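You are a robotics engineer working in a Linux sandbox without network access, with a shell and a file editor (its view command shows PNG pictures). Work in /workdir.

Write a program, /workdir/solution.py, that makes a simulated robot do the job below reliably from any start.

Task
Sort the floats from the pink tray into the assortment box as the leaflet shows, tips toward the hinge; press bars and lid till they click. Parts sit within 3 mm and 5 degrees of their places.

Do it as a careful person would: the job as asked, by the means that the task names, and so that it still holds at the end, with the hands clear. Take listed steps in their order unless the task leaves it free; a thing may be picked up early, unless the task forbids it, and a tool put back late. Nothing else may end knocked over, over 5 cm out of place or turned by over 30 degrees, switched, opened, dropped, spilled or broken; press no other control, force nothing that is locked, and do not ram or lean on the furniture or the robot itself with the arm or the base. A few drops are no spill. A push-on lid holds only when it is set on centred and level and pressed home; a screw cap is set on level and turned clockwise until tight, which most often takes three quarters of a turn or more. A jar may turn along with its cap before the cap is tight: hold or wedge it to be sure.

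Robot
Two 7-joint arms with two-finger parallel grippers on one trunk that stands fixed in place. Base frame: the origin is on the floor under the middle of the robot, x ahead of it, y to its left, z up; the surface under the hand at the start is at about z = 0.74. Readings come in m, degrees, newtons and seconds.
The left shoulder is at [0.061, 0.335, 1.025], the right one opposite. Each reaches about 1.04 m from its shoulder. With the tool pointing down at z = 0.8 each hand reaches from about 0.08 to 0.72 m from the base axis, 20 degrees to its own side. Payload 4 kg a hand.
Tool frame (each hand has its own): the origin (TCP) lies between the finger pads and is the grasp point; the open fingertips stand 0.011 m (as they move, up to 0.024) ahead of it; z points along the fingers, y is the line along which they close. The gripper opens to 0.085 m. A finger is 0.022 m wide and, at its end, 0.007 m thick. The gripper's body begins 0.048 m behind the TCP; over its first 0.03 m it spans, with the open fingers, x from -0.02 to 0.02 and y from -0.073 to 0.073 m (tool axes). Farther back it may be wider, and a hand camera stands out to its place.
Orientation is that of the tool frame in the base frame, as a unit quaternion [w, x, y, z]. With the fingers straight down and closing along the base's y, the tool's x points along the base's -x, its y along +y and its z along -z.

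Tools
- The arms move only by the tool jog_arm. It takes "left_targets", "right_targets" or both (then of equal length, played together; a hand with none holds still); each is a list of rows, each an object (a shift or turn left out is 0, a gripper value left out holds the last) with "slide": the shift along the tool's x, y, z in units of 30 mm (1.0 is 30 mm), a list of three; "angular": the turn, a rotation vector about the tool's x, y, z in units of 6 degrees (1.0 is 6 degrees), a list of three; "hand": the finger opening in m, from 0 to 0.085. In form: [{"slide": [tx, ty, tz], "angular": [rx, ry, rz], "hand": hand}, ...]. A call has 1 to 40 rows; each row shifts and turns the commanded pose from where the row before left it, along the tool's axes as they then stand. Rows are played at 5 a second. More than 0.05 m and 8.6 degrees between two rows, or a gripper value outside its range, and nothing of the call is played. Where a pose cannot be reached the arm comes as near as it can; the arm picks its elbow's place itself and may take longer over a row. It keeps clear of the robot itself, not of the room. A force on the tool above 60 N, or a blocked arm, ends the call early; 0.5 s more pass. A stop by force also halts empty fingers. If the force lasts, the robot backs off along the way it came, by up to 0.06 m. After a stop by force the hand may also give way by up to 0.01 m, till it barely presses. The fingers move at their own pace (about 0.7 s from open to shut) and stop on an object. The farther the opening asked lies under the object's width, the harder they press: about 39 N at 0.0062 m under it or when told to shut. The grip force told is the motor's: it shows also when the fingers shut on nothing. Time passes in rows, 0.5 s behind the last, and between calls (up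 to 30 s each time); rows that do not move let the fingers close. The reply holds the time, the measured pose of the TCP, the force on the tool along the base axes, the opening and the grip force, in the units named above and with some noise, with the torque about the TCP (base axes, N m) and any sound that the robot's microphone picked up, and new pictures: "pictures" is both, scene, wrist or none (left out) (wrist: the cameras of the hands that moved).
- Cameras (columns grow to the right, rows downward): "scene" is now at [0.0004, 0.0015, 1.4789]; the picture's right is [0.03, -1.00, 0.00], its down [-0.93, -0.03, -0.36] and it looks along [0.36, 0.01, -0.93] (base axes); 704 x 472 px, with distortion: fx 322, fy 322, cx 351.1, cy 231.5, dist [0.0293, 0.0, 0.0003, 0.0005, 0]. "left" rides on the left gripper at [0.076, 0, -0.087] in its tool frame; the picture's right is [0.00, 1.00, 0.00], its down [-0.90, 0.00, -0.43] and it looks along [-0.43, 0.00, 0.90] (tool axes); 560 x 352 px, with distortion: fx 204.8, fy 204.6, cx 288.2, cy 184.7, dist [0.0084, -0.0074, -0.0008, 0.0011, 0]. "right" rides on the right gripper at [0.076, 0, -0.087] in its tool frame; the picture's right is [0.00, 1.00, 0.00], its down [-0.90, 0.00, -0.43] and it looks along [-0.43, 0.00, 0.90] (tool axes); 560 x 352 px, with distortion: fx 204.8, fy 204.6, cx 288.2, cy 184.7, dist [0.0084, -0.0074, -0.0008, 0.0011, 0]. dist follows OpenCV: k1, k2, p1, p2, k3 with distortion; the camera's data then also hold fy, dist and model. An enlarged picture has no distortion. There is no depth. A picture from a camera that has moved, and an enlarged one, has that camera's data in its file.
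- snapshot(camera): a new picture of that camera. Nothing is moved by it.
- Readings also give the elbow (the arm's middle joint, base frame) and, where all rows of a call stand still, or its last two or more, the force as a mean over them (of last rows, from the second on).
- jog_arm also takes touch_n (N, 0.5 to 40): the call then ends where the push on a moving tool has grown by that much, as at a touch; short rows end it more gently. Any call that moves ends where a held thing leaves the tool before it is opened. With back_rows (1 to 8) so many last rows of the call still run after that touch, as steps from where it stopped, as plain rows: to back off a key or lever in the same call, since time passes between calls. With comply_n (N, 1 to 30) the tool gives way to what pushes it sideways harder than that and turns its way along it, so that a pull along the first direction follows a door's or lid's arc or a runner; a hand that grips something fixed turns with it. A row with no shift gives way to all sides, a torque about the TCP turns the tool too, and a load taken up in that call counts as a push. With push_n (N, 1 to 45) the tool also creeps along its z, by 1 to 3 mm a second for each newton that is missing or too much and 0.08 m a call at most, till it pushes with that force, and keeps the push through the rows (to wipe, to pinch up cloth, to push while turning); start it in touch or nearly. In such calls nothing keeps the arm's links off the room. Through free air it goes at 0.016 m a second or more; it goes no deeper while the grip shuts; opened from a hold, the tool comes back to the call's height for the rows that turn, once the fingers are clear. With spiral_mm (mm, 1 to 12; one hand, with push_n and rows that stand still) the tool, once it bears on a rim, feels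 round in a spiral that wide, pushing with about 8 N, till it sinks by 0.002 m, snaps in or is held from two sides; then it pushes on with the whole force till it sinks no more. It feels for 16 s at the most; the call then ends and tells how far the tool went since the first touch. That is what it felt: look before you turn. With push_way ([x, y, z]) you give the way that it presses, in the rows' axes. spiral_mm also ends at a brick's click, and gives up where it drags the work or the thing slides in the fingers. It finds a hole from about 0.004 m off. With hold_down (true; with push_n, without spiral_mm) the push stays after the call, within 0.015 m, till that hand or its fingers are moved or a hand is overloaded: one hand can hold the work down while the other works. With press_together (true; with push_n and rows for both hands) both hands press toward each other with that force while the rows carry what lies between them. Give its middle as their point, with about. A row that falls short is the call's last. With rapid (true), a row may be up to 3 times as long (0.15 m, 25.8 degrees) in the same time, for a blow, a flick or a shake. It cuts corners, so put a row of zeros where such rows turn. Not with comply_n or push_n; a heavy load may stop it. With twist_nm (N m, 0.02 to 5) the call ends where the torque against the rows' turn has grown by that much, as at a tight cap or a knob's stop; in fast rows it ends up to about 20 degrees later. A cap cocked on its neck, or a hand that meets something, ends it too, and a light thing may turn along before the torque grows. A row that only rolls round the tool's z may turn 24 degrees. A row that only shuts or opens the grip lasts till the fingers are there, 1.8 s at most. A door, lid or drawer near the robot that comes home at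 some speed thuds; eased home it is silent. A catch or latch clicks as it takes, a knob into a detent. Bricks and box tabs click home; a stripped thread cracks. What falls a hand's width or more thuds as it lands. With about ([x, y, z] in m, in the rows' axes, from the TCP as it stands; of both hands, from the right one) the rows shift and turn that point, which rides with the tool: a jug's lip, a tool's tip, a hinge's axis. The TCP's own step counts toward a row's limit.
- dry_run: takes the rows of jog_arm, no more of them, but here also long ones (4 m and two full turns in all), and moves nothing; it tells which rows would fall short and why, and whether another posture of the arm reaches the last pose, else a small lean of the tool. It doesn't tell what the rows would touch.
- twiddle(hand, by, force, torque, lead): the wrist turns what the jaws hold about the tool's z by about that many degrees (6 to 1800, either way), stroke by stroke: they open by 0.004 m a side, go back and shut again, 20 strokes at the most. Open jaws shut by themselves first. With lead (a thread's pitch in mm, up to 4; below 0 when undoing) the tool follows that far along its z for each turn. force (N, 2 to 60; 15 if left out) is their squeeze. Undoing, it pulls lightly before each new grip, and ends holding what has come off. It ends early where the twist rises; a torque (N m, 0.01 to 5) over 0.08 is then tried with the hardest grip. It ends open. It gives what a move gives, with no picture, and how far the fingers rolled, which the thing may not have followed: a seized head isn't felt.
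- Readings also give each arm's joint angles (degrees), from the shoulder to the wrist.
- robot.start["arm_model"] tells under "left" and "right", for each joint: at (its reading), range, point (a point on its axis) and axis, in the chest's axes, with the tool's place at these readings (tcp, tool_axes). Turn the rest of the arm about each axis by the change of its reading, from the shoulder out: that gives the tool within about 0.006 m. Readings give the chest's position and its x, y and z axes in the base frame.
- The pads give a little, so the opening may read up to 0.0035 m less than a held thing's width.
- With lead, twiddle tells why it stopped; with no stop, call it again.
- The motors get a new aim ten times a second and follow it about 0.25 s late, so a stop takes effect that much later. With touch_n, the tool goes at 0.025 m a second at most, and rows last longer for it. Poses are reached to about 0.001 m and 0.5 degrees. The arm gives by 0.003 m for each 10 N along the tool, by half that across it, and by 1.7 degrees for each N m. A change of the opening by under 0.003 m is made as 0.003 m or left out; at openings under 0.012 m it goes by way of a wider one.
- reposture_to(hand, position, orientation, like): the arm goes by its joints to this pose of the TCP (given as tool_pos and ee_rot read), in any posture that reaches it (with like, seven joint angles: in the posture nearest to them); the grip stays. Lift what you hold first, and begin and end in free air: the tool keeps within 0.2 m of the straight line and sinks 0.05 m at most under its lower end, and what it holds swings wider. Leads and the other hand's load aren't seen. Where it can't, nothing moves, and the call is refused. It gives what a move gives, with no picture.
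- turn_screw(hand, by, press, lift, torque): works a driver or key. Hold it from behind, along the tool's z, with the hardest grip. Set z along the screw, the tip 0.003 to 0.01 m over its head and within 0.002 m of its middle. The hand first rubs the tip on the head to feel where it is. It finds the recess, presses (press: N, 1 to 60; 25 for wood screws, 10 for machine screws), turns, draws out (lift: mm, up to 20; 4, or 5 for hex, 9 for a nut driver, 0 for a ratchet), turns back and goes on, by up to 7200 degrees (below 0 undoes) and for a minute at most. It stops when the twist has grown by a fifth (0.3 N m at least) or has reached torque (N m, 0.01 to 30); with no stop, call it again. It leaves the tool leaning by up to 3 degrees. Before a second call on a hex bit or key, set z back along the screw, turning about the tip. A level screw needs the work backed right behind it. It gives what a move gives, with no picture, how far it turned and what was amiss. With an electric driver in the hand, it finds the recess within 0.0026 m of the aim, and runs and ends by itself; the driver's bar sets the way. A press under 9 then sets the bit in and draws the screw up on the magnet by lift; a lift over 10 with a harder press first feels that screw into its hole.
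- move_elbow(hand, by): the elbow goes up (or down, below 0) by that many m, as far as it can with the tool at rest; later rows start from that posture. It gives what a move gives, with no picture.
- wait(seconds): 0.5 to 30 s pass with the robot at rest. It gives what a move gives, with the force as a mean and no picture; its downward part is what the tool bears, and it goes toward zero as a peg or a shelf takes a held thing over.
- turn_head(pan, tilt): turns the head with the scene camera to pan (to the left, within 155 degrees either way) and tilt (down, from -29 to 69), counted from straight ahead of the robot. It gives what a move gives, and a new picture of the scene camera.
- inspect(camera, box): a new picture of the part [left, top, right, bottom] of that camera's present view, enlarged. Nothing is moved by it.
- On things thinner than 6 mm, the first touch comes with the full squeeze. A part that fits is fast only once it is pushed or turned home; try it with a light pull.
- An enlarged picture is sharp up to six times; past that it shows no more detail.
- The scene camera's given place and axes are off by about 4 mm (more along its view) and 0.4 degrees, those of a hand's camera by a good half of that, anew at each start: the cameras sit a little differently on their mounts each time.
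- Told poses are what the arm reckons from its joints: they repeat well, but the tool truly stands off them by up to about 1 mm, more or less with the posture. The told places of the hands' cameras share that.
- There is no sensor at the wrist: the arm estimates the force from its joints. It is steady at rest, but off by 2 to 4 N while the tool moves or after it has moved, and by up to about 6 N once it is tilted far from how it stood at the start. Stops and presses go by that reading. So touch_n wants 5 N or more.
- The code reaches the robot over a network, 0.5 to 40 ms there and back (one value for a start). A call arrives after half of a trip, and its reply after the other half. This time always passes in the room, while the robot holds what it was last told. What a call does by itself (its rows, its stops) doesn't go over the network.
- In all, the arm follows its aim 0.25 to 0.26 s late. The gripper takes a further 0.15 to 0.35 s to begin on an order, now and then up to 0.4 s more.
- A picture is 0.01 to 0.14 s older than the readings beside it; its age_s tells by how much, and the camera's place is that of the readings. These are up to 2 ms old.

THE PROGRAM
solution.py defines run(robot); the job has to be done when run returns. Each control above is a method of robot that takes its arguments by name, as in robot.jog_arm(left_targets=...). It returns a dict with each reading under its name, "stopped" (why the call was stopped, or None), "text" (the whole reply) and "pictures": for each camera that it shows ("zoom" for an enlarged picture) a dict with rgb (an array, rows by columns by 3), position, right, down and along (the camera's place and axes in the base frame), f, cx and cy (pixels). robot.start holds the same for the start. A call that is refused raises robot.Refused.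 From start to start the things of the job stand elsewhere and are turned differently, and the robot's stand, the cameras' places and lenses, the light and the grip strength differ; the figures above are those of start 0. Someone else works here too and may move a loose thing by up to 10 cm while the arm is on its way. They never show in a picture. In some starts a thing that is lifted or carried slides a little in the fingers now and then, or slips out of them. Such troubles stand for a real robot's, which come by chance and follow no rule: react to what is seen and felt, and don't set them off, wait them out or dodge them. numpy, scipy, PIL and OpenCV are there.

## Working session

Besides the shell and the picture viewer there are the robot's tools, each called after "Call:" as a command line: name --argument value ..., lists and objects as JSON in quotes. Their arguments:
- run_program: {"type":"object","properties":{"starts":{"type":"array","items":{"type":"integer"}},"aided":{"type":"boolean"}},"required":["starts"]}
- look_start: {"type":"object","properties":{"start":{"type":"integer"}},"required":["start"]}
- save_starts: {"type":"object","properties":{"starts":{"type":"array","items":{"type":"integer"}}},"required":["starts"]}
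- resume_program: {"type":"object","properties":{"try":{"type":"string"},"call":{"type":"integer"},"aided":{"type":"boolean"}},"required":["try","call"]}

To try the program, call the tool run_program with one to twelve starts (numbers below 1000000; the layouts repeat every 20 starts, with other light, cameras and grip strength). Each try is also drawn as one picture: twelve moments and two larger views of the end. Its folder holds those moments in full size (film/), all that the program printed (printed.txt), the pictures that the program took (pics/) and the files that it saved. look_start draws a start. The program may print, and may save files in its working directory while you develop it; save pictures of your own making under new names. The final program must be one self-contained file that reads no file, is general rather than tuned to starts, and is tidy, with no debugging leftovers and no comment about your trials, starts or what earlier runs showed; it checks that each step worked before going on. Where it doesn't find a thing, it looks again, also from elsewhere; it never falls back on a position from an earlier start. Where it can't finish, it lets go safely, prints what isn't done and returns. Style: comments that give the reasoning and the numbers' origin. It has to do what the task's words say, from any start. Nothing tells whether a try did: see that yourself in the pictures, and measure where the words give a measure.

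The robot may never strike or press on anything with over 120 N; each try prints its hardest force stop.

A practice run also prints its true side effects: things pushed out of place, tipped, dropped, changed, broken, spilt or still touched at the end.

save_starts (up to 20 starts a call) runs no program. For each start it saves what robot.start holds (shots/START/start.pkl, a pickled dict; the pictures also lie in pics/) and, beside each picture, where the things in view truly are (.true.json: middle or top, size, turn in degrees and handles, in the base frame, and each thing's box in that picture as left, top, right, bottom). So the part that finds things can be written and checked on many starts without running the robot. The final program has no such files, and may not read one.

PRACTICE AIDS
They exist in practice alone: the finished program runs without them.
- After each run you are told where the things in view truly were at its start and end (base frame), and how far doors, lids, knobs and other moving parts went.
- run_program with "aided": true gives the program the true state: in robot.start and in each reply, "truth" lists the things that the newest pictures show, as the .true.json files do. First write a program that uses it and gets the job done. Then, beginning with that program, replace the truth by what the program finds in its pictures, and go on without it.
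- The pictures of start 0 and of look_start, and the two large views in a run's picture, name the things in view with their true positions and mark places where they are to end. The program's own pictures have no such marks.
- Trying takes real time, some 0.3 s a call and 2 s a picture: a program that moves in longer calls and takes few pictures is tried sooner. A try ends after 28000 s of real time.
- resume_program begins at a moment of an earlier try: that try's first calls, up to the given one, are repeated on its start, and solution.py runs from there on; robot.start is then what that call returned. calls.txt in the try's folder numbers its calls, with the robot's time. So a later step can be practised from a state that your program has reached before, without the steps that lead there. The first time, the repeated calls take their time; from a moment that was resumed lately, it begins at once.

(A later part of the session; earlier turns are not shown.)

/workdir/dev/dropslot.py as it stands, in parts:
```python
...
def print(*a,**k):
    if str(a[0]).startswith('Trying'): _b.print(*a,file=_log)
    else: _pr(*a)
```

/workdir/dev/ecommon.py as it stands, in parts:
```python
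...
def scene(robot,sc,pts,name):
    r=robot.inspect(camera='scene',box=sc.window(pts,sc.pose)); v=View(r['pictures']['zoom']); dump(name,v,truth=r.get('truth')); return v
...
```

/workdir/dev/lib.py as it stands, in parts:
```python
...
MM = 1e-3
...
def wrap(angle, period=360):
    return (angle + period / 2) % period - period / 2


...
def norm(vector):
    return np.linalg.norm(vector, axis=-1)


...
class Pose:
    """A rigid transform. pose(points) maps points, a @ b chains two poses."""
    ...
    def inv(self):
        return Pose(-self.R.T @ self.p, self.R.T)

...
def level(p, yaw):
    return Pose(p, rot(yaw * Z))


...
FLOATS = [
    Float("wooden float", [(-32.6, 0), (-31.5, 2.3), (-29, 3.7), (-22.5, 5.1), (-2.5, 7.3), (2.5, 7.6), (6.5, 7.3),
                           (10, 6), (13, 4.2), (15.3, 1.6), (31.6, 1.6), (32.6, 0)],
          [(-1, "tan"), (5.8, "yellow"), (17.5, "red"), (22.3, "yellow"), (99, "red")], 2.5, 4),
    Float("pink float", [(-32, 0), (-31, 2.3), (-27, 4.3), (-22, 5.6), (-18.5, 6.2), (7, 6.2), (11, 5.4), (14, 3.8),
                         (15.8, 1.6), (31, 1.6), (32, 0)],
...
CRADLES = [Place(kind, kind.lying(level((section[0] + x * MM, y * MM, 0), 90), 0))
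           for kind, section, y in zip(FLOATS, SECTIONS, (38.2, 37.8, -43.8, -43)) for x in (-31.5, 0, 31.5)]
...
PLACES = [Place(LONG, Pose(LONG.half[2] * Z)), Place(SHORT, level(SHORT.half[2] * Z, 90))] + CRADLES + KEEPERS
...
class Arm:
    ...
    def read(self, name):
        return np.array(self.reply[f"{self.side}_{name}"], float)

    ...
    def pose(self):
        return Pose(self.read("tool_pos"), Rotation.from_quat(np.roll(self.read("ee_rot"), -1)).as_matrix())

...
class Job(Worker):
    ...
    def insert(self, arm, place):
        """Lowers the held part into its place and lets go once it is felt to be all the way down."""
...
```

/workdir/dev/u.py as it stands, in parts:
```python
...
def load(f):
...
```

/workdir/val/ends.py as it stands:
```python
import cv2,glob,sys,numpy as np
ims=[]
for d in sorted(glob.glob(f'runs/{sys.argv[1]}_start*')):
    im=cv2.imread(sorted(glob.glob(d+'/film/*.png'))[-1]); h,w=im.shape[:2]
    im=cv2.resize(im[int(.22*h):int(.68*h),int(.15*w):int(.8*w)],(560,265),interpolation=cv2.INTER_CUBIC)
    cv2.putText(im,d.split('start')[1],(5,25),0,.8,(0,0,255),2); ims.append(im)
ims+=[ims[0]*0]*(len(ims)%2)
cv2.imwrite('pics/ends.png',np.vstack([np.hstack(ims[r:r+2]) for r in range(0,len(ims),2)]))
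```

View /workdir/pics/ends.png

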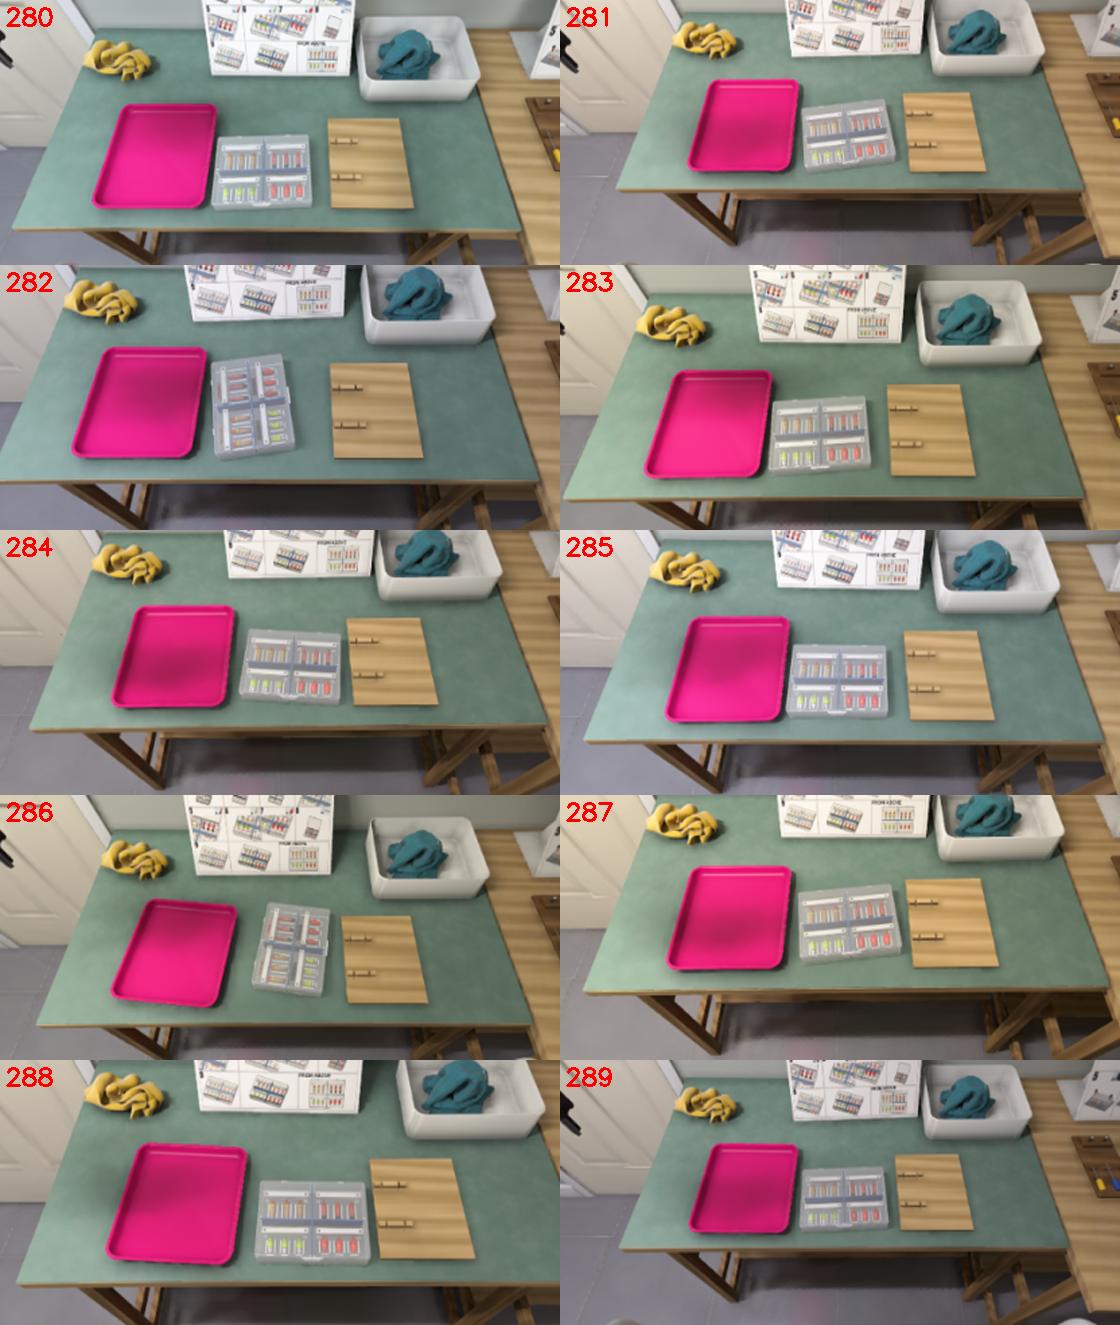

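```bash
cd /workdir; cat val/m.py; ls val; for f in val/0*.txt; do python3 val/m.py $f; done > /tmp/all.txt; python3 - <<'E'
import re,numpy as np
t=open('/tmp/all.txt').read()
for k in ('keep','shor','long'):
    a=np.array(re.findall(k+r' [\d.]+\(([-+\d.]+),([-+\d.]+)\)',t),float); print(k,len(a),a.mean(0).round(2),a.std(0).round(2))
E
python3 - <<'E'
import json,glob
f=sorted(glob.glob('/workdir/shots/0/pics/*scene.true.json')+glob.glob('/workdir/shots/0/*scene*.true.json'))[0]
d=json.load(open(f)); d=d if isinstance(d,list) else d.get('things',d)
print([q for q in d if 'box' in q['name']])
E
sed -n 1,40p src/45_box.py
```

```text
import sys; sys.path.insert(0,'dev')
from lib import *
for line in open(sys.argv[1]):
    g=line.split('|'); n,x,y,a=map(float,g[0].split()); box=level((x*MM,y*MM,0),a); out=[]; W=[0,0]
    for part,grp in zip(FLOATS+[LONG,SHORT,BAR],g[1:]):
        used=[]; es=[]
        for it in grp.split(','):
            x,y,a=map(float,it.split()); p=box.inv()@level((x*MM,y*MM,0),a)
            pl=min((q for q in PLACES if q.part is part),key=lambda q:norm((q.pose.p-p.p)[:2]))
            assert not any(pl is u for u in used); used.append(pl)
            es.append((norm((pl.pose.p-p.p)[:2])/MM, abs(wrap(p.yaw-pl.pose.yaw,360 if part in FLOATS else 180)), *((p.p-pl.pose.p)[:2]/MM)))
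        e=np.array(es); k=e[:,0].argmax()
        out.append('%s %.1f(%+.1f,%+.1f)/%.0f'%(part.name[:4],e[k,0],e[k,2],e[k,3],e[:,1].max())); W=np.maximum(W,e[:,:2].max(0))
    print(int(n),'worst %.1f mm %.0f deg |'%tuple(W),' '.join(out))
035.txt
035_end.png
036.txt
036_end.png
044.txt
052.txt
062.txt
070.txt
219.png
219b.png
b.py
ends.py
m.py
keep 60 [0.05 0.69] [0.53 0.53]
shor 60 [-0.1   0.78] [0.52 0.49]
long 60 [-0.23  0.56] [0.6  0.51]
[{'name': 'assortment box', 'centre': [0.377, 0.094, 0.757], 'size': [0.237, 0.178, 0.034], 'yaw': -88.0, 'tilt': 0, 'foot_top_z': [0.74, 0.774], 'box': [267, 163, 367, 232]}]


# ---------------------------------------------------------------- box, tray and surroundings
# The box's frame lies in the middle of its floor, x along the hinge, y toward it.

FLOOR = TABLE + 2.8 * MM
BOX_HALF, RIM = np.array([117.5, 88]) * MM, 31.5 * MM
# The four sections in the order of FLOATS, as the leaflet and the printed labels have them.
SECTIONS = np.array([(-58.25, 43.25, 0), (58.25, 43.25, 0), (-58.25, -43.25, 0), (58.25, -43.25, 0)]) * MM
LABELS = SECTIONS + np.array([0, 34.3, 1.4]) * MM
LABEL_EDGES = [rectangle(centre, 25 * MM, 5.5 * MM, 5 * MM) for centre in LABELS]
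LABEL_SPINES = [np.linspace(centre - 0.025 * X, centre + 0.025 * X, 21) for centre in LABELS]
# The milky floor serves as a grey card; the table's green shows through it a little.
FLOOR_GRID = np.array([[(x, y, 0) for x in np.linspace(-0.11, 0.11, 40)] for y in np.linspace(-0.08, 0.08, 30)])
FLOOR_TINT = np.array([0.975, 1.025, 1])

# Where the parts belong, in the leaflet's order and as measured on its view from above. Cradles lie
# 31 mm apart; half a millimetre of their play is spent on room for a finger between two floats.
Place = namedtuple("Place", "part pose")
CRADLES = [Place(kind, kind.lying(level((section[0] + x * MM, y * MM, 0), 90), 0))
           for kind, section, y in zip(FLOATS, SECTIONS, (38.2, 37.8, -43.8, -43)) for x in (-31.5, 0, 31.5)]
KEEPERS = [Place(BAR, Pose(section + np.array([0, 17.8, 19]) * MM)) for section in SECTIONS]
PLACES = [Place(LONG, Pose(LONG.half[2] * Z)), Place(SHORT, level(SHORT.half[2] * Z, 90))] + CRADLES + KEEPERS

LID_LENGTH, LID_OPEN = 0.178, 135


def lid_pose(angle):
    """The lid in the box's frame; it reaches from the hinge along its -y."""
    return Pose((0, 90.5 * MM, 32 * MM), rot(-angle * X))


# The top of a post with its pin, from the middle of the bar's hole.
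POST = np.r_[wall(corners(5 * MM, 6 * MM), [-6 * MM]), corners(2 * MM, 2 * MM, [MM])]
BOX_POINTS = np.concatenate([wall(corners(*BOX_HALF), np.linspace(0, RIM, 4))]
                            + [keeper.pose(pin * X + POST) for keeper in KEEPERS for pin in Bar.holes])
# The open lid, and the latch that stands out from its free edge.
LID_POINTS = lid_pose(LID_OPEN)([*product(np.linspace(-0.119, 0.119, 35), np.linspace(-LID_LENGTH, 0, 26), (0, 7 * MM)),
                                 *product(np.linspace(-0.02, 0.02, 7), [-LID_LENGTH], (-7 * MM, -14 * MM))])
```

```bash
cd /workdir; sed -i 's/box=level((x\*MM,y\*MM,0),a); out/box=level((x*MM,y*MM,0),a)@Pose(0.7*MM*Y); out/' val/m.py; python3 val/m.py val/070.txt | cut -c1-24; cat > /tmp/st.py <<'E'
import sys,glob; sys.path.insert(0,'dev')
from lib import *
E={}
for f in ['val/044.txt','val/052.txt','val/062.txt','val/070.txt']:
  for line in open(f):
    g=line.split('|'); n,x,y,a=map(float,g[0].split()); box=level((x*MM,y*MM,0),a)@Pose(0.7*MM*Y)
    c=[box.p]+[np.array([*map(float,g[k].split()[:2]),0])*MM for k in (5,6)]
    box=level(np.mean(c,0),a)
    for part,grp in zip(FLOATS,g[1:]):
        for it in grp.split(','):
            x,y,a=map(float,it.split()); p=box.inv()@level((x*MM,y*MM,0),a)
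            pl=min((q for q in PLACES if q.part is part),key=lambda q:norm((q.pose.p-p.p)[:2]))
            k=[i for i,q in enumerate(CRADLES) if q is pl][0]
            e=(p.p-pl.pose.p)[:2]/MM+((k%3-1)*0.5,0)
            E.setdefault((k,part.name),[]).append((*e,wrap(p.yaw-pl.pose.yaw),np.hypot(*e)))
for k in sorted(E):
    e=np.array(E[k]); print(k,len(e),'mean',e.mean(0)[:3].round(1),'sd',e.std(0)[:3].round(1),'max d %.1f yaw %.0f'%(e[:,3].max(),abs(e[:,2]).max()))
E
python3 /tmp/st.py
```

```text
280 worst 2.4 mm 3 deg |
281 worst 1.8 mm 1 deg |
282 worst 2.3 mm 2 deg |
283 worst 2.1 mm 1 deg |
284 worst 1.9 mm 3 deg |
285 worst 2.0 mm 2 deg |
286 worst 2.1 mm 2 deg |
287 worst 2.5 mm 2 deg |
288 worst 1.8 mm 2 deg |
289 worst 2.2 mm 2 deg |
(0, 'wooden float') 40 mean [-0.4 -0.1  0. ] sd [0.7 0.8 0.9] max d 2.5 yaw 2
(1, 'wooden float') 40 mean [0.1 0.1 0.2] sd [0.6 0.7 1.1] max d 2.0 yaw 2
(2, 'wooden float') 40 mean [0.5 0.2 0.3] sd [0.6 0.7 0.8] max d 2.1 yaw 2
(3, 'pink float') 40 mean [-0.1 -0.7 -0. ] sd [0.6 0.8 0.7] max d 2.6 yaw 2
(4, 'pink float') 40 mean [ 0.4 -0.8 -0.1] sd [0.8 0.7 0.7] max d 2.4 yaw 2
(5, 'pink float') 40 mean [ 0.8 -1.  -0.1] sd [0.7 0.7 0.6] max d 2.6 yaw 1
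(6, 'lime float') 40 mean [-0.7 -0.9  0.4] sd [0.6 0.7 0.8] max d 2.5 yaw 2
(7, 'lime float') 40 mean [ 0.2 -0.6  0.3] sd [0.9 0.8 1. ] max d 2.3 yaw 2
(8, 'lime float') 40 mean [ 0.6 -1.   0.1] sd [0.6 0.8 0.9] max d 2.8 yaw 2
(9, 'orange float') 40 mean [-0.6 -0.  -0.2] sd [0.5 0.9 1.4] max d 2.5 yaw 3
(10, 'orange float') 40 mean [-0.2 -0.3 -0.2] sd [0.7 0.8 1.3] max d 2.6 yaw 3
(11, 'orange float') 40 mean [-0.  -0.3  0.1] sd [0.9 0.7 1.3] max d 2.5 yaw 3
```

Call:
run_program --starts '[290,291,292,293,294,295,296,297,298,299]'

```text
start 290: the program ran to its end; ended at 1063 s after 583 calls; force stops 0; side effects: none; picture: runs/071_start290/film.png
truly, at the start (base frame, m): assortment box middle [0.456, 0.007, 0.757], turned -5.0 degrees; big wooden float middle [0.558, 0.181, 0.751], turned -9.0 degrees; big wooden float middle [0.562, 0.291, 0.751], turned 10.0 degrees; big wooden float middle [0.385, 0.188, 0.751], turned -171.0 degrees; big pink float middle [0.559, 0.236, 0.75], turned 168.0 degrees; big pink float middle [0.564, 0.346, 0.75], turned -9.0 degrees; big pink float middle [0.388, 0.243, 0.75], turned 5.0 degrees; big lime float middle [0.478, 0.349, 0.751], turned 175.0 degrees; big lime float middle [0.39, 0.298, 0.751], turned 176.0 degrees; big lime float middle [0.391, 0.353, 0.751], turned -18.0 degrees; big orange float middle [0.474, 0.295, 0.753], turned -5.0 degrees; big orange float middle [0.47, 0.185, 0.753], turned -15.0 degrees; big orange float middle [0.472, 0.239, 0.753], turned 12.0 degrees; long divider middle [0.472, -0.195, 0.761], turned 0.0 degrees; short divider middle [0.472, -0.235, 0.761], turned 0.0 degrees; keeper bar middle [0.463, -0.489, 0.746], turned 170.0 degrees
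truly, at the end (base frame, m): assortment box middle [0.467, 0.01, 0.757], turned -5.0 degrees; big wooden float middle [0.443, 0.052, 0.75], turned 86.0 degrees; big wooden float middle [0.38, 0.057, 0.75], turned 85.0 degrees; big wooden float middle [0.411, 0.054, 0.75], turned 85.0 degrees; big pink float middle [0.496, 0.045, 0.749], turned 85.0 degrees; big pink float middle [0.529, 0.041, 0.749], turned 86.0 degrees; big pink float middle [0.558, 0.039, 0.749], turned 85.0 degrees; big lime float middle [0.373, -0.027, 0.75], turned 85.0 degrees; big lime float middle [0.436, -0.032, 0.75], turned 85.0 degrees; big lime float middle [0.405, -0.03, 0.75], turned 83.0 degrees; big orange float middle [0.489, -0.034, 0.752], turned 88.0 degrees; big orange float middle [0.553, -0.041, 0.752], turned 84.0 degrees; big orange float middle [0.52, -0.038, 0.752], turned 87.0 degrees; long divider middle [0.467, 0.01, 0.756], turned 175.0 degrees; short divider middle [0.467, 0.011, 0.756], turned 85.0 degrees; keeper bar middle [0.414, 0.077, 0.763], turned -5.0 degrees
The box is filled and shut.

start 291: the program ran to its end; ended at 1134 s after 628 calls; force stops 0; side effects: none; picture: runs/071_start291/film.png
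truly, at the start (base frame, m): assortment box middle [0.326, 0.073, 0.757], turned -84.0 degrees; big wooden float middle [0.475, 0.281, 0.751], turned -8.0 degrees; big wooden float middle [0.477, 0.391, 0.751], turned 12.0 degrees; big wooden float middle [0.302, 0.284, 0.751], turned -170.0 degrees; big pink float middle [0.475, 0.336, 0.75], turned 169.0 degrees; big pink float middle [0.478, 0.446, 0.75], turned -8.0 degrees; big pink float middle [0.304, 0.339, 0.75], turned 6.0 degrees; big lime float middle [0.392, 0.447, 0.751], turned 176.0 degrees; big lime float middle [0.305, 0.394, 0.751], turned 177.0 degrees; big lime float middle [0.305, 0.449, 0.751], turned -17.0 degrees; big orange float middle [0.389, 0.392, 0.753], turned -4.0 degrees; big orange float middle [0.387, 0.283, 0.753], turned -14.0 degrees; big orange float middle [0.404, 0.336, 0.753], turned 40.0 degrees; long divider middle [0.372, -0.095, 0.761], turned 0.0 degrees; short divider middle [0.372, -0.135, 0.761], turned 0.0 degrees; keeper bar middle [0.309, -0.323, 0.746], turned 158.0 degrees
truly, at the end (base frame, m): assortment box middle [0.33, 0.079, 0.757], turned -84.0 degrees; big wooden float middle [0.363, 0.141, 0.75], turned 5.0 degrees; big wooden float middle [0.36, 0.173, 0.75], turned 6.0 degrees; big wooden float middle [0.366, 0.109, 0.751], turned 7.0 degrees; big pink float middle [0.37, 0.056, 0.749], turned 5.0 degrees; big pink float middle [0.372, 0.023, 0.749], turned 5.0 degrees; big pink float middle [0.376, -0.006, 0.749], turned 6.0 degrees; big lime float middle [0.281, 0.132, 0.75], turned 6.0 degrees; big lime float middle [0.283, 0.101, 0.75], turned 6.0 degrees; big lime float middle [0.277, 0.163, 0.75], turned 5.0 degrees; big orange float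 middle [0.295, -0.015, 0.752], turned 5.0 degrees; big orange float middle [0.293, 0.017, 0.752], turned 5.0 degrees; big orange float middle [0.29, 0.048, 0.752], turned 6.0 degrees; long divider middle [0.33, 0.079, 0.756], turned -84.0 degrees; short divider middle [0.33, 0.079, 0.756], turned 6.0 degrees; keeper bar middle [0.397, 0.027, 0.763], turned 95.0 degrees
Trying again: the keeper bar is no longer where it was.
The box is filled and shut.

start 292: the program ran to its end; ended at 1029 s after 622 calls; force stops 0; side effects: none; picture: runs/071_start292/film.png
truly, at the start (base frame, m): assortment box middle [0.453, -0.001, 0.757], turned -88.0 degrees; big wooden float middle [0.573, 0.182, 0.751], turned -7.0 degrees; big wooden float middle [0.573, 0.293, 0.751], turned 13.0 degrees; big wooden float middle [0.401, 0.182, 0.751], turned -169.0 degrees; big pink float middle [0.573, 0.238, 0.75], turned 170.0 degrees; big pink float middle [0.573, 0.347, 0.75], turned -7.0 degrees; big pink float middle [0.401, 0.238, 0.75], turned 7.0 degrees; big lime float middle [0.488, 0.347, 0.751], turned 177.0 degrees; big lime float middle [0.402, 0.292, 0.751], turned 178.0 degrees; big lime float middle [0.4, 0.348, 0.751], turned -16.0 degrees; big orange float middle [0.485, 0.293, 0.753], turned -3.0 degrees; big orange float middle [0.485, 0.183, 0.753], turned -13.0 degrees; big orange float middle [0.485, 0.237, 0.753], turned 14.0 degrees; long divider middle [0.472, -0.195, 0.761], turned 0.0 degrees; short divider middle [0.472, -0.235, 0.761], turned 0.0 degrees; keeper bar middle [0.459, -0.415, 0.746], turned -163.0 degrees
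truly, at the end (base frame, m): assortment box middle [0.457, -0.002, 0.757], turned -88.0 degrees; big wooden float middle [0.495, 0.028, 0.75], turned 2.0 degrees; big wooden float middle [0.493, 0.09, 0.75], turned 1.0 degrees; big wooden float middle [0.494, 0.058, 0.75], turned 4.0 degrees; big pink float middle [0.496, -0.027, 0.749], turned 1.0 degrees; big pink float middle [0.497, -0.058, 0.749], turned 2.0 degrees; big pink float middle [0.498, -0.09, 0.749], turned 2.0 degrees; big lime float middle [0.412, 0.055, 0.75], turned 2.0 degrees; big lime float middle [0.412, 0.024, 0.75], turned 2.0 degrees; big lime float middle [0.41, 0.087, 0.75], turned 2.0 degrees; big orange float middle [0.415, -0.032, 0.752], turned 1.0 degrees; big orange float middle [0.418, -0.091, 0.752], turned 4.0 degrees; big orange float middle [0.417, -0.061, 0.752], turned 3.0 degrees; long divider middle [0.458, -0.001, 0.756], turned -88.0 degrees; short divider middle [0.458, -0.001, 0.756], turned 2.0 degrees; keeper bar middle [0.521, -0.058, 0.763], turned -88.0 degrees
The box is filled and shut.

start 293: the program ran to its end; ended at 1148 s after 642 calls; force stops 0; side effects: none; picture: runs/071_start293/film.png
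truly, at the start (base frame, m): assortment box middle [0.485, 0.049, 0.757], turned -2.0 degrees; big wooden float middle [0.623, 0.232, 0.751], turned -7.0 degrees; big wooden float middle [0.623, 0.343, 0.751], turned 13.0 degrees; big wooden float middle [0.451, 0.232, 0.751], turned -169.0 degrees; big pink float middle [0.623, 0.288, 0.75], turned 170.0 degrees; big pink float middle [0.623, 0.397, 0.75], turned -7.0 degrees; big pink float middle [0.451, 0.288, 0.75], turned 7.0 degrees; big lime float middle [0.538, 0.397, 0.751], turned 177.0 degrees; big lime float middle [0.452, 0.342, 0.751], turned 178.0 degrees; big lime float middle [0.45, 0.398, 0.751], turned -16.0 degrees; big orange float middle [0.535, 0.343, 0.753], turned -3.0 degrees; big orange float middle [0.535, 0.233, 0.753], turned -13.0 degrees; big orange float middle [0.507, 0.297, 0.753], turned -82.0 degrees; long divider middle [0.522, -0.145, 0.761], turned 0.0 degrees; short divider middle [0.522, -0.185, 0.761], turned 0.0 degrees; keeper bar middle [0.4, -0.322, 0.754], turned 87.0 degrees
truly, at the end (base frame, m): assortment box middle [0.491, 0.052, 0.757], turned -2.0 degrees; big wooden float middle [0.434, 0.094, 0.75], turned 87.0 degrees; big wooden float middle [0.403, 0.094, 0.75], turned 88.0 degrees; big wooden float middle [0.465, 0.091, 0.75], turned 89.0 degrees; big pink float middle [0.519, 0.088, 0.749], turned 88.0 degrees; big pink float middle [0.551, 0.087, 0.749], turned 88.0 degrees; big pink float middle [0.582, 0.085, 0.749], turned 87.0 degrees; big lime float middle [0.4, 0.013, 0.75], turned 88.0 degrees; big lime float middle [0.462, 0.009, 0.75], turned 89.0 degrees; big lime float middle [0.431, 0.011, 0.75], turned 87.0 degrees; big orange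 float middle [0.516, 0.009, 0.752], turned 86.0 degrees; big orange float middle [0.546, 0.008, 0.752], turned 89.0 degrees; big orange float middle [0.577, 0.006, 0.752], turned 90.0 degrees; long divider middle [0.491, 0.053, 0.756], turned 178.0 degrees; short divider middle [0.491, 0.053, 0.756], turned 88.0 degrees; keeper bar middle [0.548, 0.025, 0.763], turned 178.0 degrees
The box is filled and shut.

start 294: the program ran to its end; ended at 1117 s after 643 calls; force stops 0; side effects: none; picture: runs/071_start294/film.png
truly, at the start (base frame, m): assortment box middle [0.331, 0.045, 0.757], turned -89.0 degrees; big wooden float middle [0.473, 0.232, 0.751], turned -7.0 degrees; big wooden float middle [0.473, 0.343, 0.751], turned 13.0 degrees; big wooden float middle [0.301, 0.232, 0.751], turned -169.0 degrees; big pink float middle [0.473, 0.288, 0.75], turned 170.0 degrees; big pink float middle [0.473, 0.397, 0.75], turned -7.0 degrees; big pink float middle [0.301, 0.288, 0.75], turned 7.0 degrees; big lime float middle [0.388, 0.397, 0.751], turned 177.0 degrees; big lime float middle [0.302, 0.342, 0.751], turned 178.0 degrees; big lime float middle [0.3, 0.398, 0.751], turned -16.0 degrees; big orange float middle [0.385, 0.343, 0.753], turned -3.0 degrees; big orange float middle [0.385, 0.233, 0.753], turned -13.0 degrees; big orange float middle [0.385, 0.287, 0.753], turned 14.0 degrees; long divider middle [0.372, -0.145, 0.761], turned 0.0 degrees; short divider middle [0.372, -0.185, 0.761], turned 0.0 degrees; keeper bar middle [0.261, -0.353, 0.746], turned 161.0 degrees
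truly, at the end (base frame, m): assortment box middle [0.337, 0.042, 0.757], turned -88.0 degrees; big wooden float middle [0.374, 0.101, 0.75], turned 3.0 degrees; big wooden float middle [0.374, 0.132, 0.75], turned 1.0 degrees; big wooden float middle [0.375, 0.069, 0.75], turned 4.0 degrees; big pink float middle [0.376, 0.015, 0.749], turned 2.0 degrees; big pink float middle [0.377, -0.017, 0.749], turned 2.0 degrees; big pink float middle [0.378, -0.046, 0.749], turned 0.0 degrees; big lime float middle [0.292, 0.1, 0.75], turned 3.0 degrees; big lime float middle [0.292, 0.067, 0.75], turned 1.0 degrees; big lime float middle [0.291, 0.131, 0.75], turned 2.0 degrees; big orange float middle [0.298, -0.048, 0.752], turned 2.0 degrees; big orange float middle [0.296, -0.017, 0.752], turned 0.0 degrees; big orange float middle [0.297, 0.014, 0.752], turned 1.0 degrees; long divider middle [0.338, 0.042, 0.756], turned 92.0 degrees; short divider middle [0.338, 0.042, 0.756], turned 2.0 degrees; keeper bar middle [0.31, 0.099, 0.763], turned -89.0 degrees
Trying again: the keeper bar has slipped from the fingers.
The box is filled and shut.

start 295: the program ran to its end; ended at 1295 s after 714 calls; force stops 0; side effects: none; picture: runs/071_start295/film.png
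truly, at the start (base frame, m): assortment box middle [0.536, -0.013, 0.757], turned -17.0 degrees; big wooden float middle [0.623, 0.182, 0.751], turned -7.0 degrees; big wooden float middle [0.623, 0.293, 0.751], turned 13.0 degrees; big wooden float middle [0.451, 0.182, 0.751], turned -169.0 degrees; big pink float middle [0.623, 0.238, 0.75], turned 170.0 degrees; big pink float middle [0.623, 0.347, 0.75], turned -7.0 degrees; big pink float middle [0.451, 0.238, 0.75], turned 7.0 degrees; big lime float middle [0.538, 0.347, 0.751], turned 177.0 degrees; big lime float middle [0.452, 0.292, 0.751], turned 178.0 degrees; big lime float middle [0.45, 0.348, 0.751], turned -16.0 degrees; big orange float middle [0.504, 0.286, 0.753], turned 85.0 degrees; big orange float middle [0.535, 0.183, 0.753], turned -13.0 degrees; big orange float middle [0.535, 0.237, 0.753], turned 14.0 degrees; long divider middle [0.522, -0.195, 0.761], turned 0.0 degrees; short divider middle [0.522, -0.235, 0.761], turned 0.0 degrees; keeper bar middle [0.528, -0.392, 0.75], turned -161.0 degrees
truly, at the end (base frame, m): assortment box middle [0.54, -0.007, 0.757], turned -17.0 degrees; big wooden float middle [0.526, 0.039, 0.75], turned 72.0 degrees; big wooden float middle [0.466, 0.057, 0.75], turned 73.0 degrees; big wooden float middle [0.496, 0.048, 0.75], turned 72.0 degrees; big pink float middle [0.577, 0.021, 0.749], turned 72.0 degrees; big pink float middle [0.607, 0.012, 0.749], turned 72.0 degrees; big pink float middle [0.636, 0.003, 0.749], turned 72.0 degrees; big lime float middle [0.471, -0.032, 0.75], turned 73.0 degrees; big lime float middle [0.501, -0.041, 0.75], turned 73.0 degrees; big lime float middle [0.441, -0.022, 0.75], turned 73.0 degrees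; big orange float middle [0.553, -0.054, 0.752], turned 73.0 degrees; big orange float middle [0.612, -0.074, 0.752], turned 74.0 degrees; big orange float middle [0.582, -0.063, 0.752], turned 74.0 degrees; long divider middle [0.539, -0.006, 0.756], turned -17.0 degrees; short divider middle [0.54, -0.006, 0.756], turned 73.0 degrees; keeper bar middle [0.588, -0.048, 0.763], turned -17.0 degrees
The box is filled and shut.

start 296: the program ran to its end; ended at 1127 s after 636 calls; force stops 0; side effects: none; picture: runs/071_start296/film.png
truly, at the start (base frame, m): assortment box middle [0.43, 0.029, 0.757], turned -83.0 degrees; big wooden float middle [0.573, 0.233, 0.751], turned -7.0 degrees; big wooden float middle [0.573, 0.343, 0.751], turned 13.0 degrees; big wooden float middle [0.4, 0.233, 0.751], turned -169.0 degrees; big pink float middle [0.573, 0.288, 0.75], turned 170.0 degrees; big pink float middle [0.573, 0.398, 0.75], turned -7.0 degrees; big pink float middle [0.401, 0.288, 0.75], turned 7.0 degrees; big lime float middle [0.488, 0.398, 0.751], turned 177.0 degrees; big lime float middle [0.402, 0.343, 0.751], turned 178.0 degrees; big lime float middle [0.4, 0.398, 0.751], turned -16.0 degrees; big orange float middle [0.501, 0.339, 0.753], turned -106.0 degrees; big orange float middle [0.485, 0.233, 0.753], turned -13.0 degrees; big orange float middle [0.485, 0.287, 0.753], turned 14.0 degrees; long divider middle [0.472, -0.145, 0.761], turned 0.0 degrees; short divider middle [0.472, -0.185, 0.761], turned 0.0 degrees; keeper bar middle [0.449, -0.35, 0.746], turned -169.0 degrees
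truly, at the end (base frame, m): assortment box middle [0.436, 0.031, 0.757], turned -83.0 degrees; big wooden float middle [0.468, 0.095, 0.75], turned 8.0 degrees; big wooden float middle [0.462, 0.125, 0.75], turned 8.0 degrees; big wooden float middle [0.471, 0.064, 0.75], turned 8.0 degrees; big pink float middle [0.477, 0.01, 0.749], turned 7.0 degrees; big pink float middle [0.481, -0.022, 0.749], turned 7.0 degrees; big pink float middle [0.485, -0.052, 0.749], turned 8.0 degrees; big lime float middle [0.384, 0.083, 0.75], turned 8.0 degrees; big lime float middle [0.389, 0.053, 0.75], turned 8.0 degrees; big lime float middle [0.38, 0.115, 0.75], turned 8.0 degrees; big orange float middle [0.397, -0.001, 0.752], turned 9.0 degrees; big orange float middle [0.406, -0.063, 0.752], turned 9.0 degrees; big orange float middle [0.401, -0.031, 0.752], turned 7.0 degrees; long divider middle [0.436, 0.032, 0.756], turned -83.0 degrees; short divider middle [0.437, 0.032, 0.756], turned 7.0 degrees; keeper bar middle [0.419, -0.03, 0.763], turned -82.0 degrees
Trying again: the keeper bar is no longer where it was.
The box is filled and shut.

start 297: the program ran to its end; ended at 1061 s after 639 calls; force stops 0; side effects: none; picture: runs/071_start297/film.png
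truly, at the start (base frame, m): assortment box middle [0.451, 0.044, 0.757], turned -87.0 degrees; big wooden float middle [0.573, 0.232, 0.751], turned -7.0 degrees; big wooden float middle [0.573, 0.343, 0.751], turned 13.0 degrees; big wooden float middle [0.401, 0.232, 0.751], turned -169.0 degrees; big pink float middle [0.573, 0.288, 0.75], turned 170.0 degrees; big pink float middle [0.573, 0.397, 0.75], turned -7.0 degrees; big pink float middle [0.401, 0.288, 0.75], turned 7.0 degrees; big lime float middle [0.488, 0.397, 0.751], turned 177.0 degrees; big lime float middle [0.402, 0.342, 0.751], turned 178.0 degrees; big lime float middle [0.4, 0.398, 0.751], turned -16.0 degrees; big orange float middle [0.485, 0.343, 0.753], turned -3.0 degrees; big orange float middle [0.485, 0.233, 0.753], turned -13.0 degrees; big orange float middle [0.485, 0.287, 0.753], turned 14.0 degrees; long divider middle [0.472, -0.145, 0.761], turned 0.0 degrees; short divider middle [0.472, -0.185, 0.761], turned 0.0 degrees; keeper bar middle [0.377, -0.424, 0.746], turned 83.0 degrees
truly, at the end (base frame, m): assortment box middle [0.46, 0.042, 0.757], turned -87.0 degrees; big wooden float middle [0.497, 0.071, 0.75], turned 3.0 degrees; big wooden float middle [0.493, 0.134, 0.75], turned 3.0 degrees; big wooden float middle [0.496, 0.102, 0.75], turned 3.0 degrees; big pink float middle [0.499, 0.017, 0.749], turned 2.0 degrees; big pink float middle [0.501, -0.015, 0.749], turned 3.0 degrees; big pink float middle [0.502, -0.047, 0.749], turned 3.0 degrees; big lime float middle [0.413, 0.097, 0.75], turned 4.0 degrees; big lime float middle [0.414, 0.066, 0.75], turned 3.0 degrees; big lime float middle [0.411, 0.129, 0.75], turned 3.0 degrees; big orange float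 middle [0.418, 0.013, 0.752], turned 4.0 degrees; big orange float middle [0.421, -0.018, 0.752], turned 4.0 degrees; big orange float middle [0.422, -0.05, 0.752], turned 4.0 degrees; long divider middle [0.46, 0.041, 0.756], turned 93.0 degrees; short divider middle [0.46, 0.041, 0.756], turned 3.0 degrees; keeper bar middle [0.525, -0.013, 0.763], turned 93.0 degrees
Trying again: the keeper bar has slipped from the fingers.
The box is filled and shut.

start 298: the program ran to its end; ended at 1089 s after 638 calls; force stops 0; side effects: none; picture: runs/071_start298/film.png
truly, at the start (base frame, m): assortment box middle [0.361, -0.006, 0.757], turned -89.0 degrees; big wooden float middle [0.523, 0.183, 0.751], turned -7.0 degrees; big wooden float middle [0.523, 0.293, 0.751], turned 13.0 degrees; big wooden float middle [0.35, 0.183, 0.751], turned -169.0 degrees; big pink float middle [0.523, 0.238, 0.75], turned 170.0 degrees; big pink float middle [0.523, 0.348, 0.75], turned -7.0 degrees; big pink float middle [0.351, 0.238, 0.75], turned 7.0 degrees; big lime float middle [0.438, 0.348, 0.751], turned 177.0 degrees; big lime float middle [0.352, 0.293, 0.751], turned 178.0 degrees; big lime float middle [0.35, 0.348, 0.751], turned -16.0 degrees; big orange float middle [0.435, 0.293, 0.753], turned -3.0 degrees; big orange float middle [0.435, 0.183, 0.753], turned -13.0 degrees; big orange float middle [0.453, 0.238, 0.753], turned 108.0 degrees; long divider middle [0.42, -0.191, 0.761], turned 1.0 degrees; short divider middle [0.42, -0.231, 0.761], turned 1.0 degrees; keeper bar middle [0.524, -0.431, 0.746], turned -154.0 degrees
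truly, at the end (base frame, m): assortment box middle [0.366, -0.002, 0.757], turned -89.0 degrees; big wooden float middle [0.404, 0.026, 0.75], turned 1.0 degrees; big wooden float middle [0.404, 0.089, 0.75], turned 1.0 degrees; big wooden float middle [0.405, 0.058, 0.75], turned 1.0 degrees; big pink float middle [0.405, -0.028, 0.749], turned 1.0 degrees; big pink float middle [0.406, -0.06, 0.749], turned 0.0 degrees; big pink float middle [0.407, -0.091, 0.749], turned 0.0 degrees; big lime float middle [0.32, 0.087, 0.75], turned 1.0 degrees; big lime float middle [0.324, 0.024, 0.75], turned 0.0 degrees; big lime float middle [0.323, 0.057, 0.75], turned 1.0 degrees; big orange float middle [0.325, -0.06, 0.752], turned 2.0 degrees; big orange float middle [0.325, -0.091, 0.752], turned 0.0 degrees; big orange float middle [0.326, -0.029, 0.752], turned 1.0 degrees; long divider middle [0.366, -0.001, 0.756], turned -89.0 degrees; short divider middle [0.367, -0.001, 0.756], turned 1.0 degrees; keeper bar middle [0.429, -0.059, 0.763], turned -89.0 degrees
Trying again: the keeper bar is no longer where it was.
The box is filled and shut.

start 299: the program ran to its end; ended at 1128 s after 645 calls; force stops 0; side effects: none; picture: runs/071_start299/film.png
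truly, at the start (base frame, m): assortment box middle [0.468, 0.03, 0.757], turned 17.0 degrees; big wooden float middle [0.573, 0.233, 0.751], turned -7.0 degrees; big wooden float middle [0.573, 0.343, 0.751], turned 13.0 degrees; big wooden float middle [0.4, 0.233, 0.751], turned -169.0 degrees; big pink float middle [0.573, 0.288, 0.75], turned 170.0 degrees; big pink float middle [0.573, 0.398, 0.75], turned -7.0 degrees; big pink float middle [0.401, 0.288, 0.75], turned 7.0 degrees; big lime float middle [0.488, 0.398, 0.751], turned 177.0 degrees; big lime float middle [0.402, 0.343, 0.751], turned 178.0 degrees; big lime float middle [0.4, 0.398, 0.751], turned -16.0 degrees; big orange float middle [0.499, 0.342, 0.753], turned -122.0 degrees; big orange float middle [0.485, 0.233, 0.753], turned -13.0 degrees; big orange float middle [0.485, 0.287, 0.753], turned 14.0 degrees; long divider middle [0.477, -0.138, 0.761], turned -3.0 degrees; short divider middle [0.475, -0.178, 0.761], turned -3.0 degrees; keeper bar middle [0.41, -0.21, 0.754], turned -6.0 degrees
truly, at the end (base frame, m): assortment box middle [0.469, 0.034, 0.757], turned 17.0 degrees; big wooden float middle [0.403, 0.054, 0.75], turned 108.0 degrees; big wooden float middle [0.371, 0.045, 0.75], turned 107.0 degrees; big wooden float middle [0.432, 0.063, 0.75], turned 106.0 degrees; big pink float middle [0.485, 0.077, 0.749], turned 106.0 degrees; big pink float middle [0.514, 0.087, 0.749], turned 106.0 degrees; big pink float middle [0.544, 0.095, 0.749], turned 107.0 degrees; big lime float middle [0.426, -0.024, 0.75], turned 104.0 degrees; big lime float middle [0.456, -0.016, 0.75], turned 106.0 degrees; big lime float middle [0.395, -0.034, 0.75], turned 108.0 degrees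; big orange float middle [0.507, 0.001, 0.752], turned 107.0 degrees; big orange float middle [0.567, 0.018, 0.752], turned 108.0 degrees; big orange float middle [0.537, 0.01, 0.752], turned 108.0 degrees; long divider middle [0.469, 0.034, 0.756], turned 17.0 degrees; short divider middle [0.469, 0.035, 0.756], turned 107.0 degrees; keeper bar middle [0.532, 0.027, 0.763], turned 17.0 degrees
Trying again: the long divider has slipped from the fingers.
The box is filled and shut.
```

```bash
cd /workdir; cat > val/071.txt <<'E'
290 467 10 -5 | 443 52 86, 380 57 85, 411 54 85 | 496 45 85, 529 41 86, 558 39 85 | 373 -27 85, 436 -32 85, 405 -30 83 | 489 -34 88, 553 -41 84, 520 -38 87 | 467 10 175 | 467 11 85 | 414 77 -5
291 330 79 -84 | 363 141 5, 360 173 6, 366 109 7 | 370 56 5, 372 23 5, 376 -6 6 | 281 132 6, 283 101 6, 277 163 5 | 295 -15 5, 293 17 5, 290 48 6 | 330 79 -84 | 330 79 6 | 397 27 95
292 457 -2 -88 | 495 28 2, 493 90 1, 494 58 4 | 496 -27 1, 497 -58 2, 498 -90 2 | 412 55 2, 412 24 2, 410 87 2 | 415 -32 1, 418 -91 4, 417 -61 3 | 458 -1 -88 | 458 -1 2 | 521 -58 -88
293 491 52 -2 | 434 94 87, 403 94 88, 465 91 89 | 519 88 88, 551 87 88, 582 85 87 | 400 13 88, 462 9 89, 431 11 87 | 516 9 86, 546 8 89, 577 6 90 | 491 53 178 | 491 53 88 | 548 25 178
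294 337 42 -88 | 374 101 3, 374 132 1, 375 69 4 | 376 15 2, 377 -17 2, 378 -46 0 | 292 100 3, 292 67 1, 291 131 2 | 298 -48 2, 296 -17 0, 297 14 1 | 338 42 92 | 338 42 2 | 310 99 -89
295 540 -7 -17 | 526 39 72, 466 57 73, 496 48 72 | 577 21 72, 607 12 72, 636 3 72 | 471 -32 73, 501 -41 73, 441 -22 73 | 553 -54 73, 612 -74 74, 582 -63 74 | 539 -6 -17 | 540 -6 73 | 588 -48 -17
296 436 31 -83 | 468 95 8, 462 125 8, 471 64 8 | 477 10 7, 481 -22 7, 485 -52 8 | 384 83 8, 389 53 8, 380 115 8 | 397 -1 9, 406 -63 9, 401 -31 7 | 436 32 -83 | 437 32 7 | 419 -30 -82
297 460 42 -87 | 497 71 3, 493 134 3, 496 102 3 | 499 17 2, 501 -15 3, 502 -47 3 | 413 97 4, 414 66 3, 411 129 3 | 418 13 4, 421 -18 4, 422 -50 4 | 460 41 93 | 460 41 3 | 525 -13 93
298 366 -2 -89 | 404 26 1, 404 89 1, 405 58 1 | 405 -28 1, 406 -60 0, 407 -91 0 | 320 87 1, 324 24 0, 323 57 1 | 325 -60 2, 325 -91 0, 326 -29 1 | 366 -1 -89 | 367 -1 1 | 429 -59 -89
299 469 34 17 | 403 54 108, 371 45 107, 432 63 106 | 485 77 106, 514 87 106, 544 95 107 | 426 -24 104, 456 -16 106, 395 -34 108 | 507 1 107, 567 18 108, 537 10 108 | 469 34 17 | 469 35 107 | 532 27 17
E
python3 val/m.py val/071.txt | cut -c1-112; python3 val/ends.py 071; md5sum solution.py old/solution_candidate_070.py
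```

```text
290 worst 2.4 mm 3 deg | wood 1.4(-1.4,+0.0)/1 pink 2.4(+0.8,-2.2)/1 lime 2.1(-0.0,-2.1)/2 oran 1.5(-1.3,-0.9)/3
291 worst 3.2 mm 1 deg | wood 1.0(-0.6,+0.8)/1 pink 3.2(+1.8,-2.6)/1 lime 1.3(-0.0,-1.3)/1 oran 2.3(+0.1,-2.3)/1
292 worst 2.2 mm 2 deg | wood 1.9(-1.9,+0.1)/2 pink 1.0(-0.9,-0.5)/1 lime 1.2(-0.8,-1.0)/0 oran 2.2(-2.2,+0.2)/2
293 worst 2.3 mm 2 deg | wood 1.1(-0.2,+1.1)/1 pink 2.3(+0.0,-2.3)/1 lime 1.1(-0.7,-0.9)/1 oran 2.3(-2.2,-0.7)/2
294 worst 2.2 mm 2 deg | wood 1.6(+1.1,+1.2)/2 pink 2.2(+2.1,-0.6)/2 lime 1.3(-1.3,+0.2)/1 oran 1.4(-0.2,+1.4)/2
295 worst 2.0 mm 1 deg | wood 1.0(-0.1,+1.0)/1 pink 1.2(-0.9,-0.9)/1 lime 1.1(-0.4,-1.0)/0 oran 2.0(-1.7,+1.0)/1
296 worst 2.3 mm 2 deg | wood 1.7(-1.7,-0.1)/1 pink 1.4(-1.4,+0.0)/1 lime 2.3(-0.4,-2.2)/1 oran 1.1(-0.1,+1.1)/2
297 worst 1.8 mm 1 deg | wood 1.2(-0.4,-1.1)/0 pink 1.8(+1.3,-1.2)/1 lime 1.6(+0.4,-1.6)/1 oran 1.1(+0.0,-1.1)/1
298 worst 1.9 mm 1 deg | wood 1.6(-1.1,+1.1)/0 pink 0.9(-0.0,+0.9)/1 lime 1.9(-1.5,+1.2)/1 oran 1.9(-0.5,+1.9)/1
299 worst 2.3 mm 3 deg | wood 1.1(+1.0,-0.5)/1 pink 2.3(+1.1,-2.1)/1 lime 0.9(-0.3,-0.9)/3 oran 1.8(-0.7,-1.6)/1
451d348a36605ccf9c2f6a9dda41c11a  solution.py
451d348a36605ccf9c2f6a9dda41c11a  old/solution_candidate_070.py
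```

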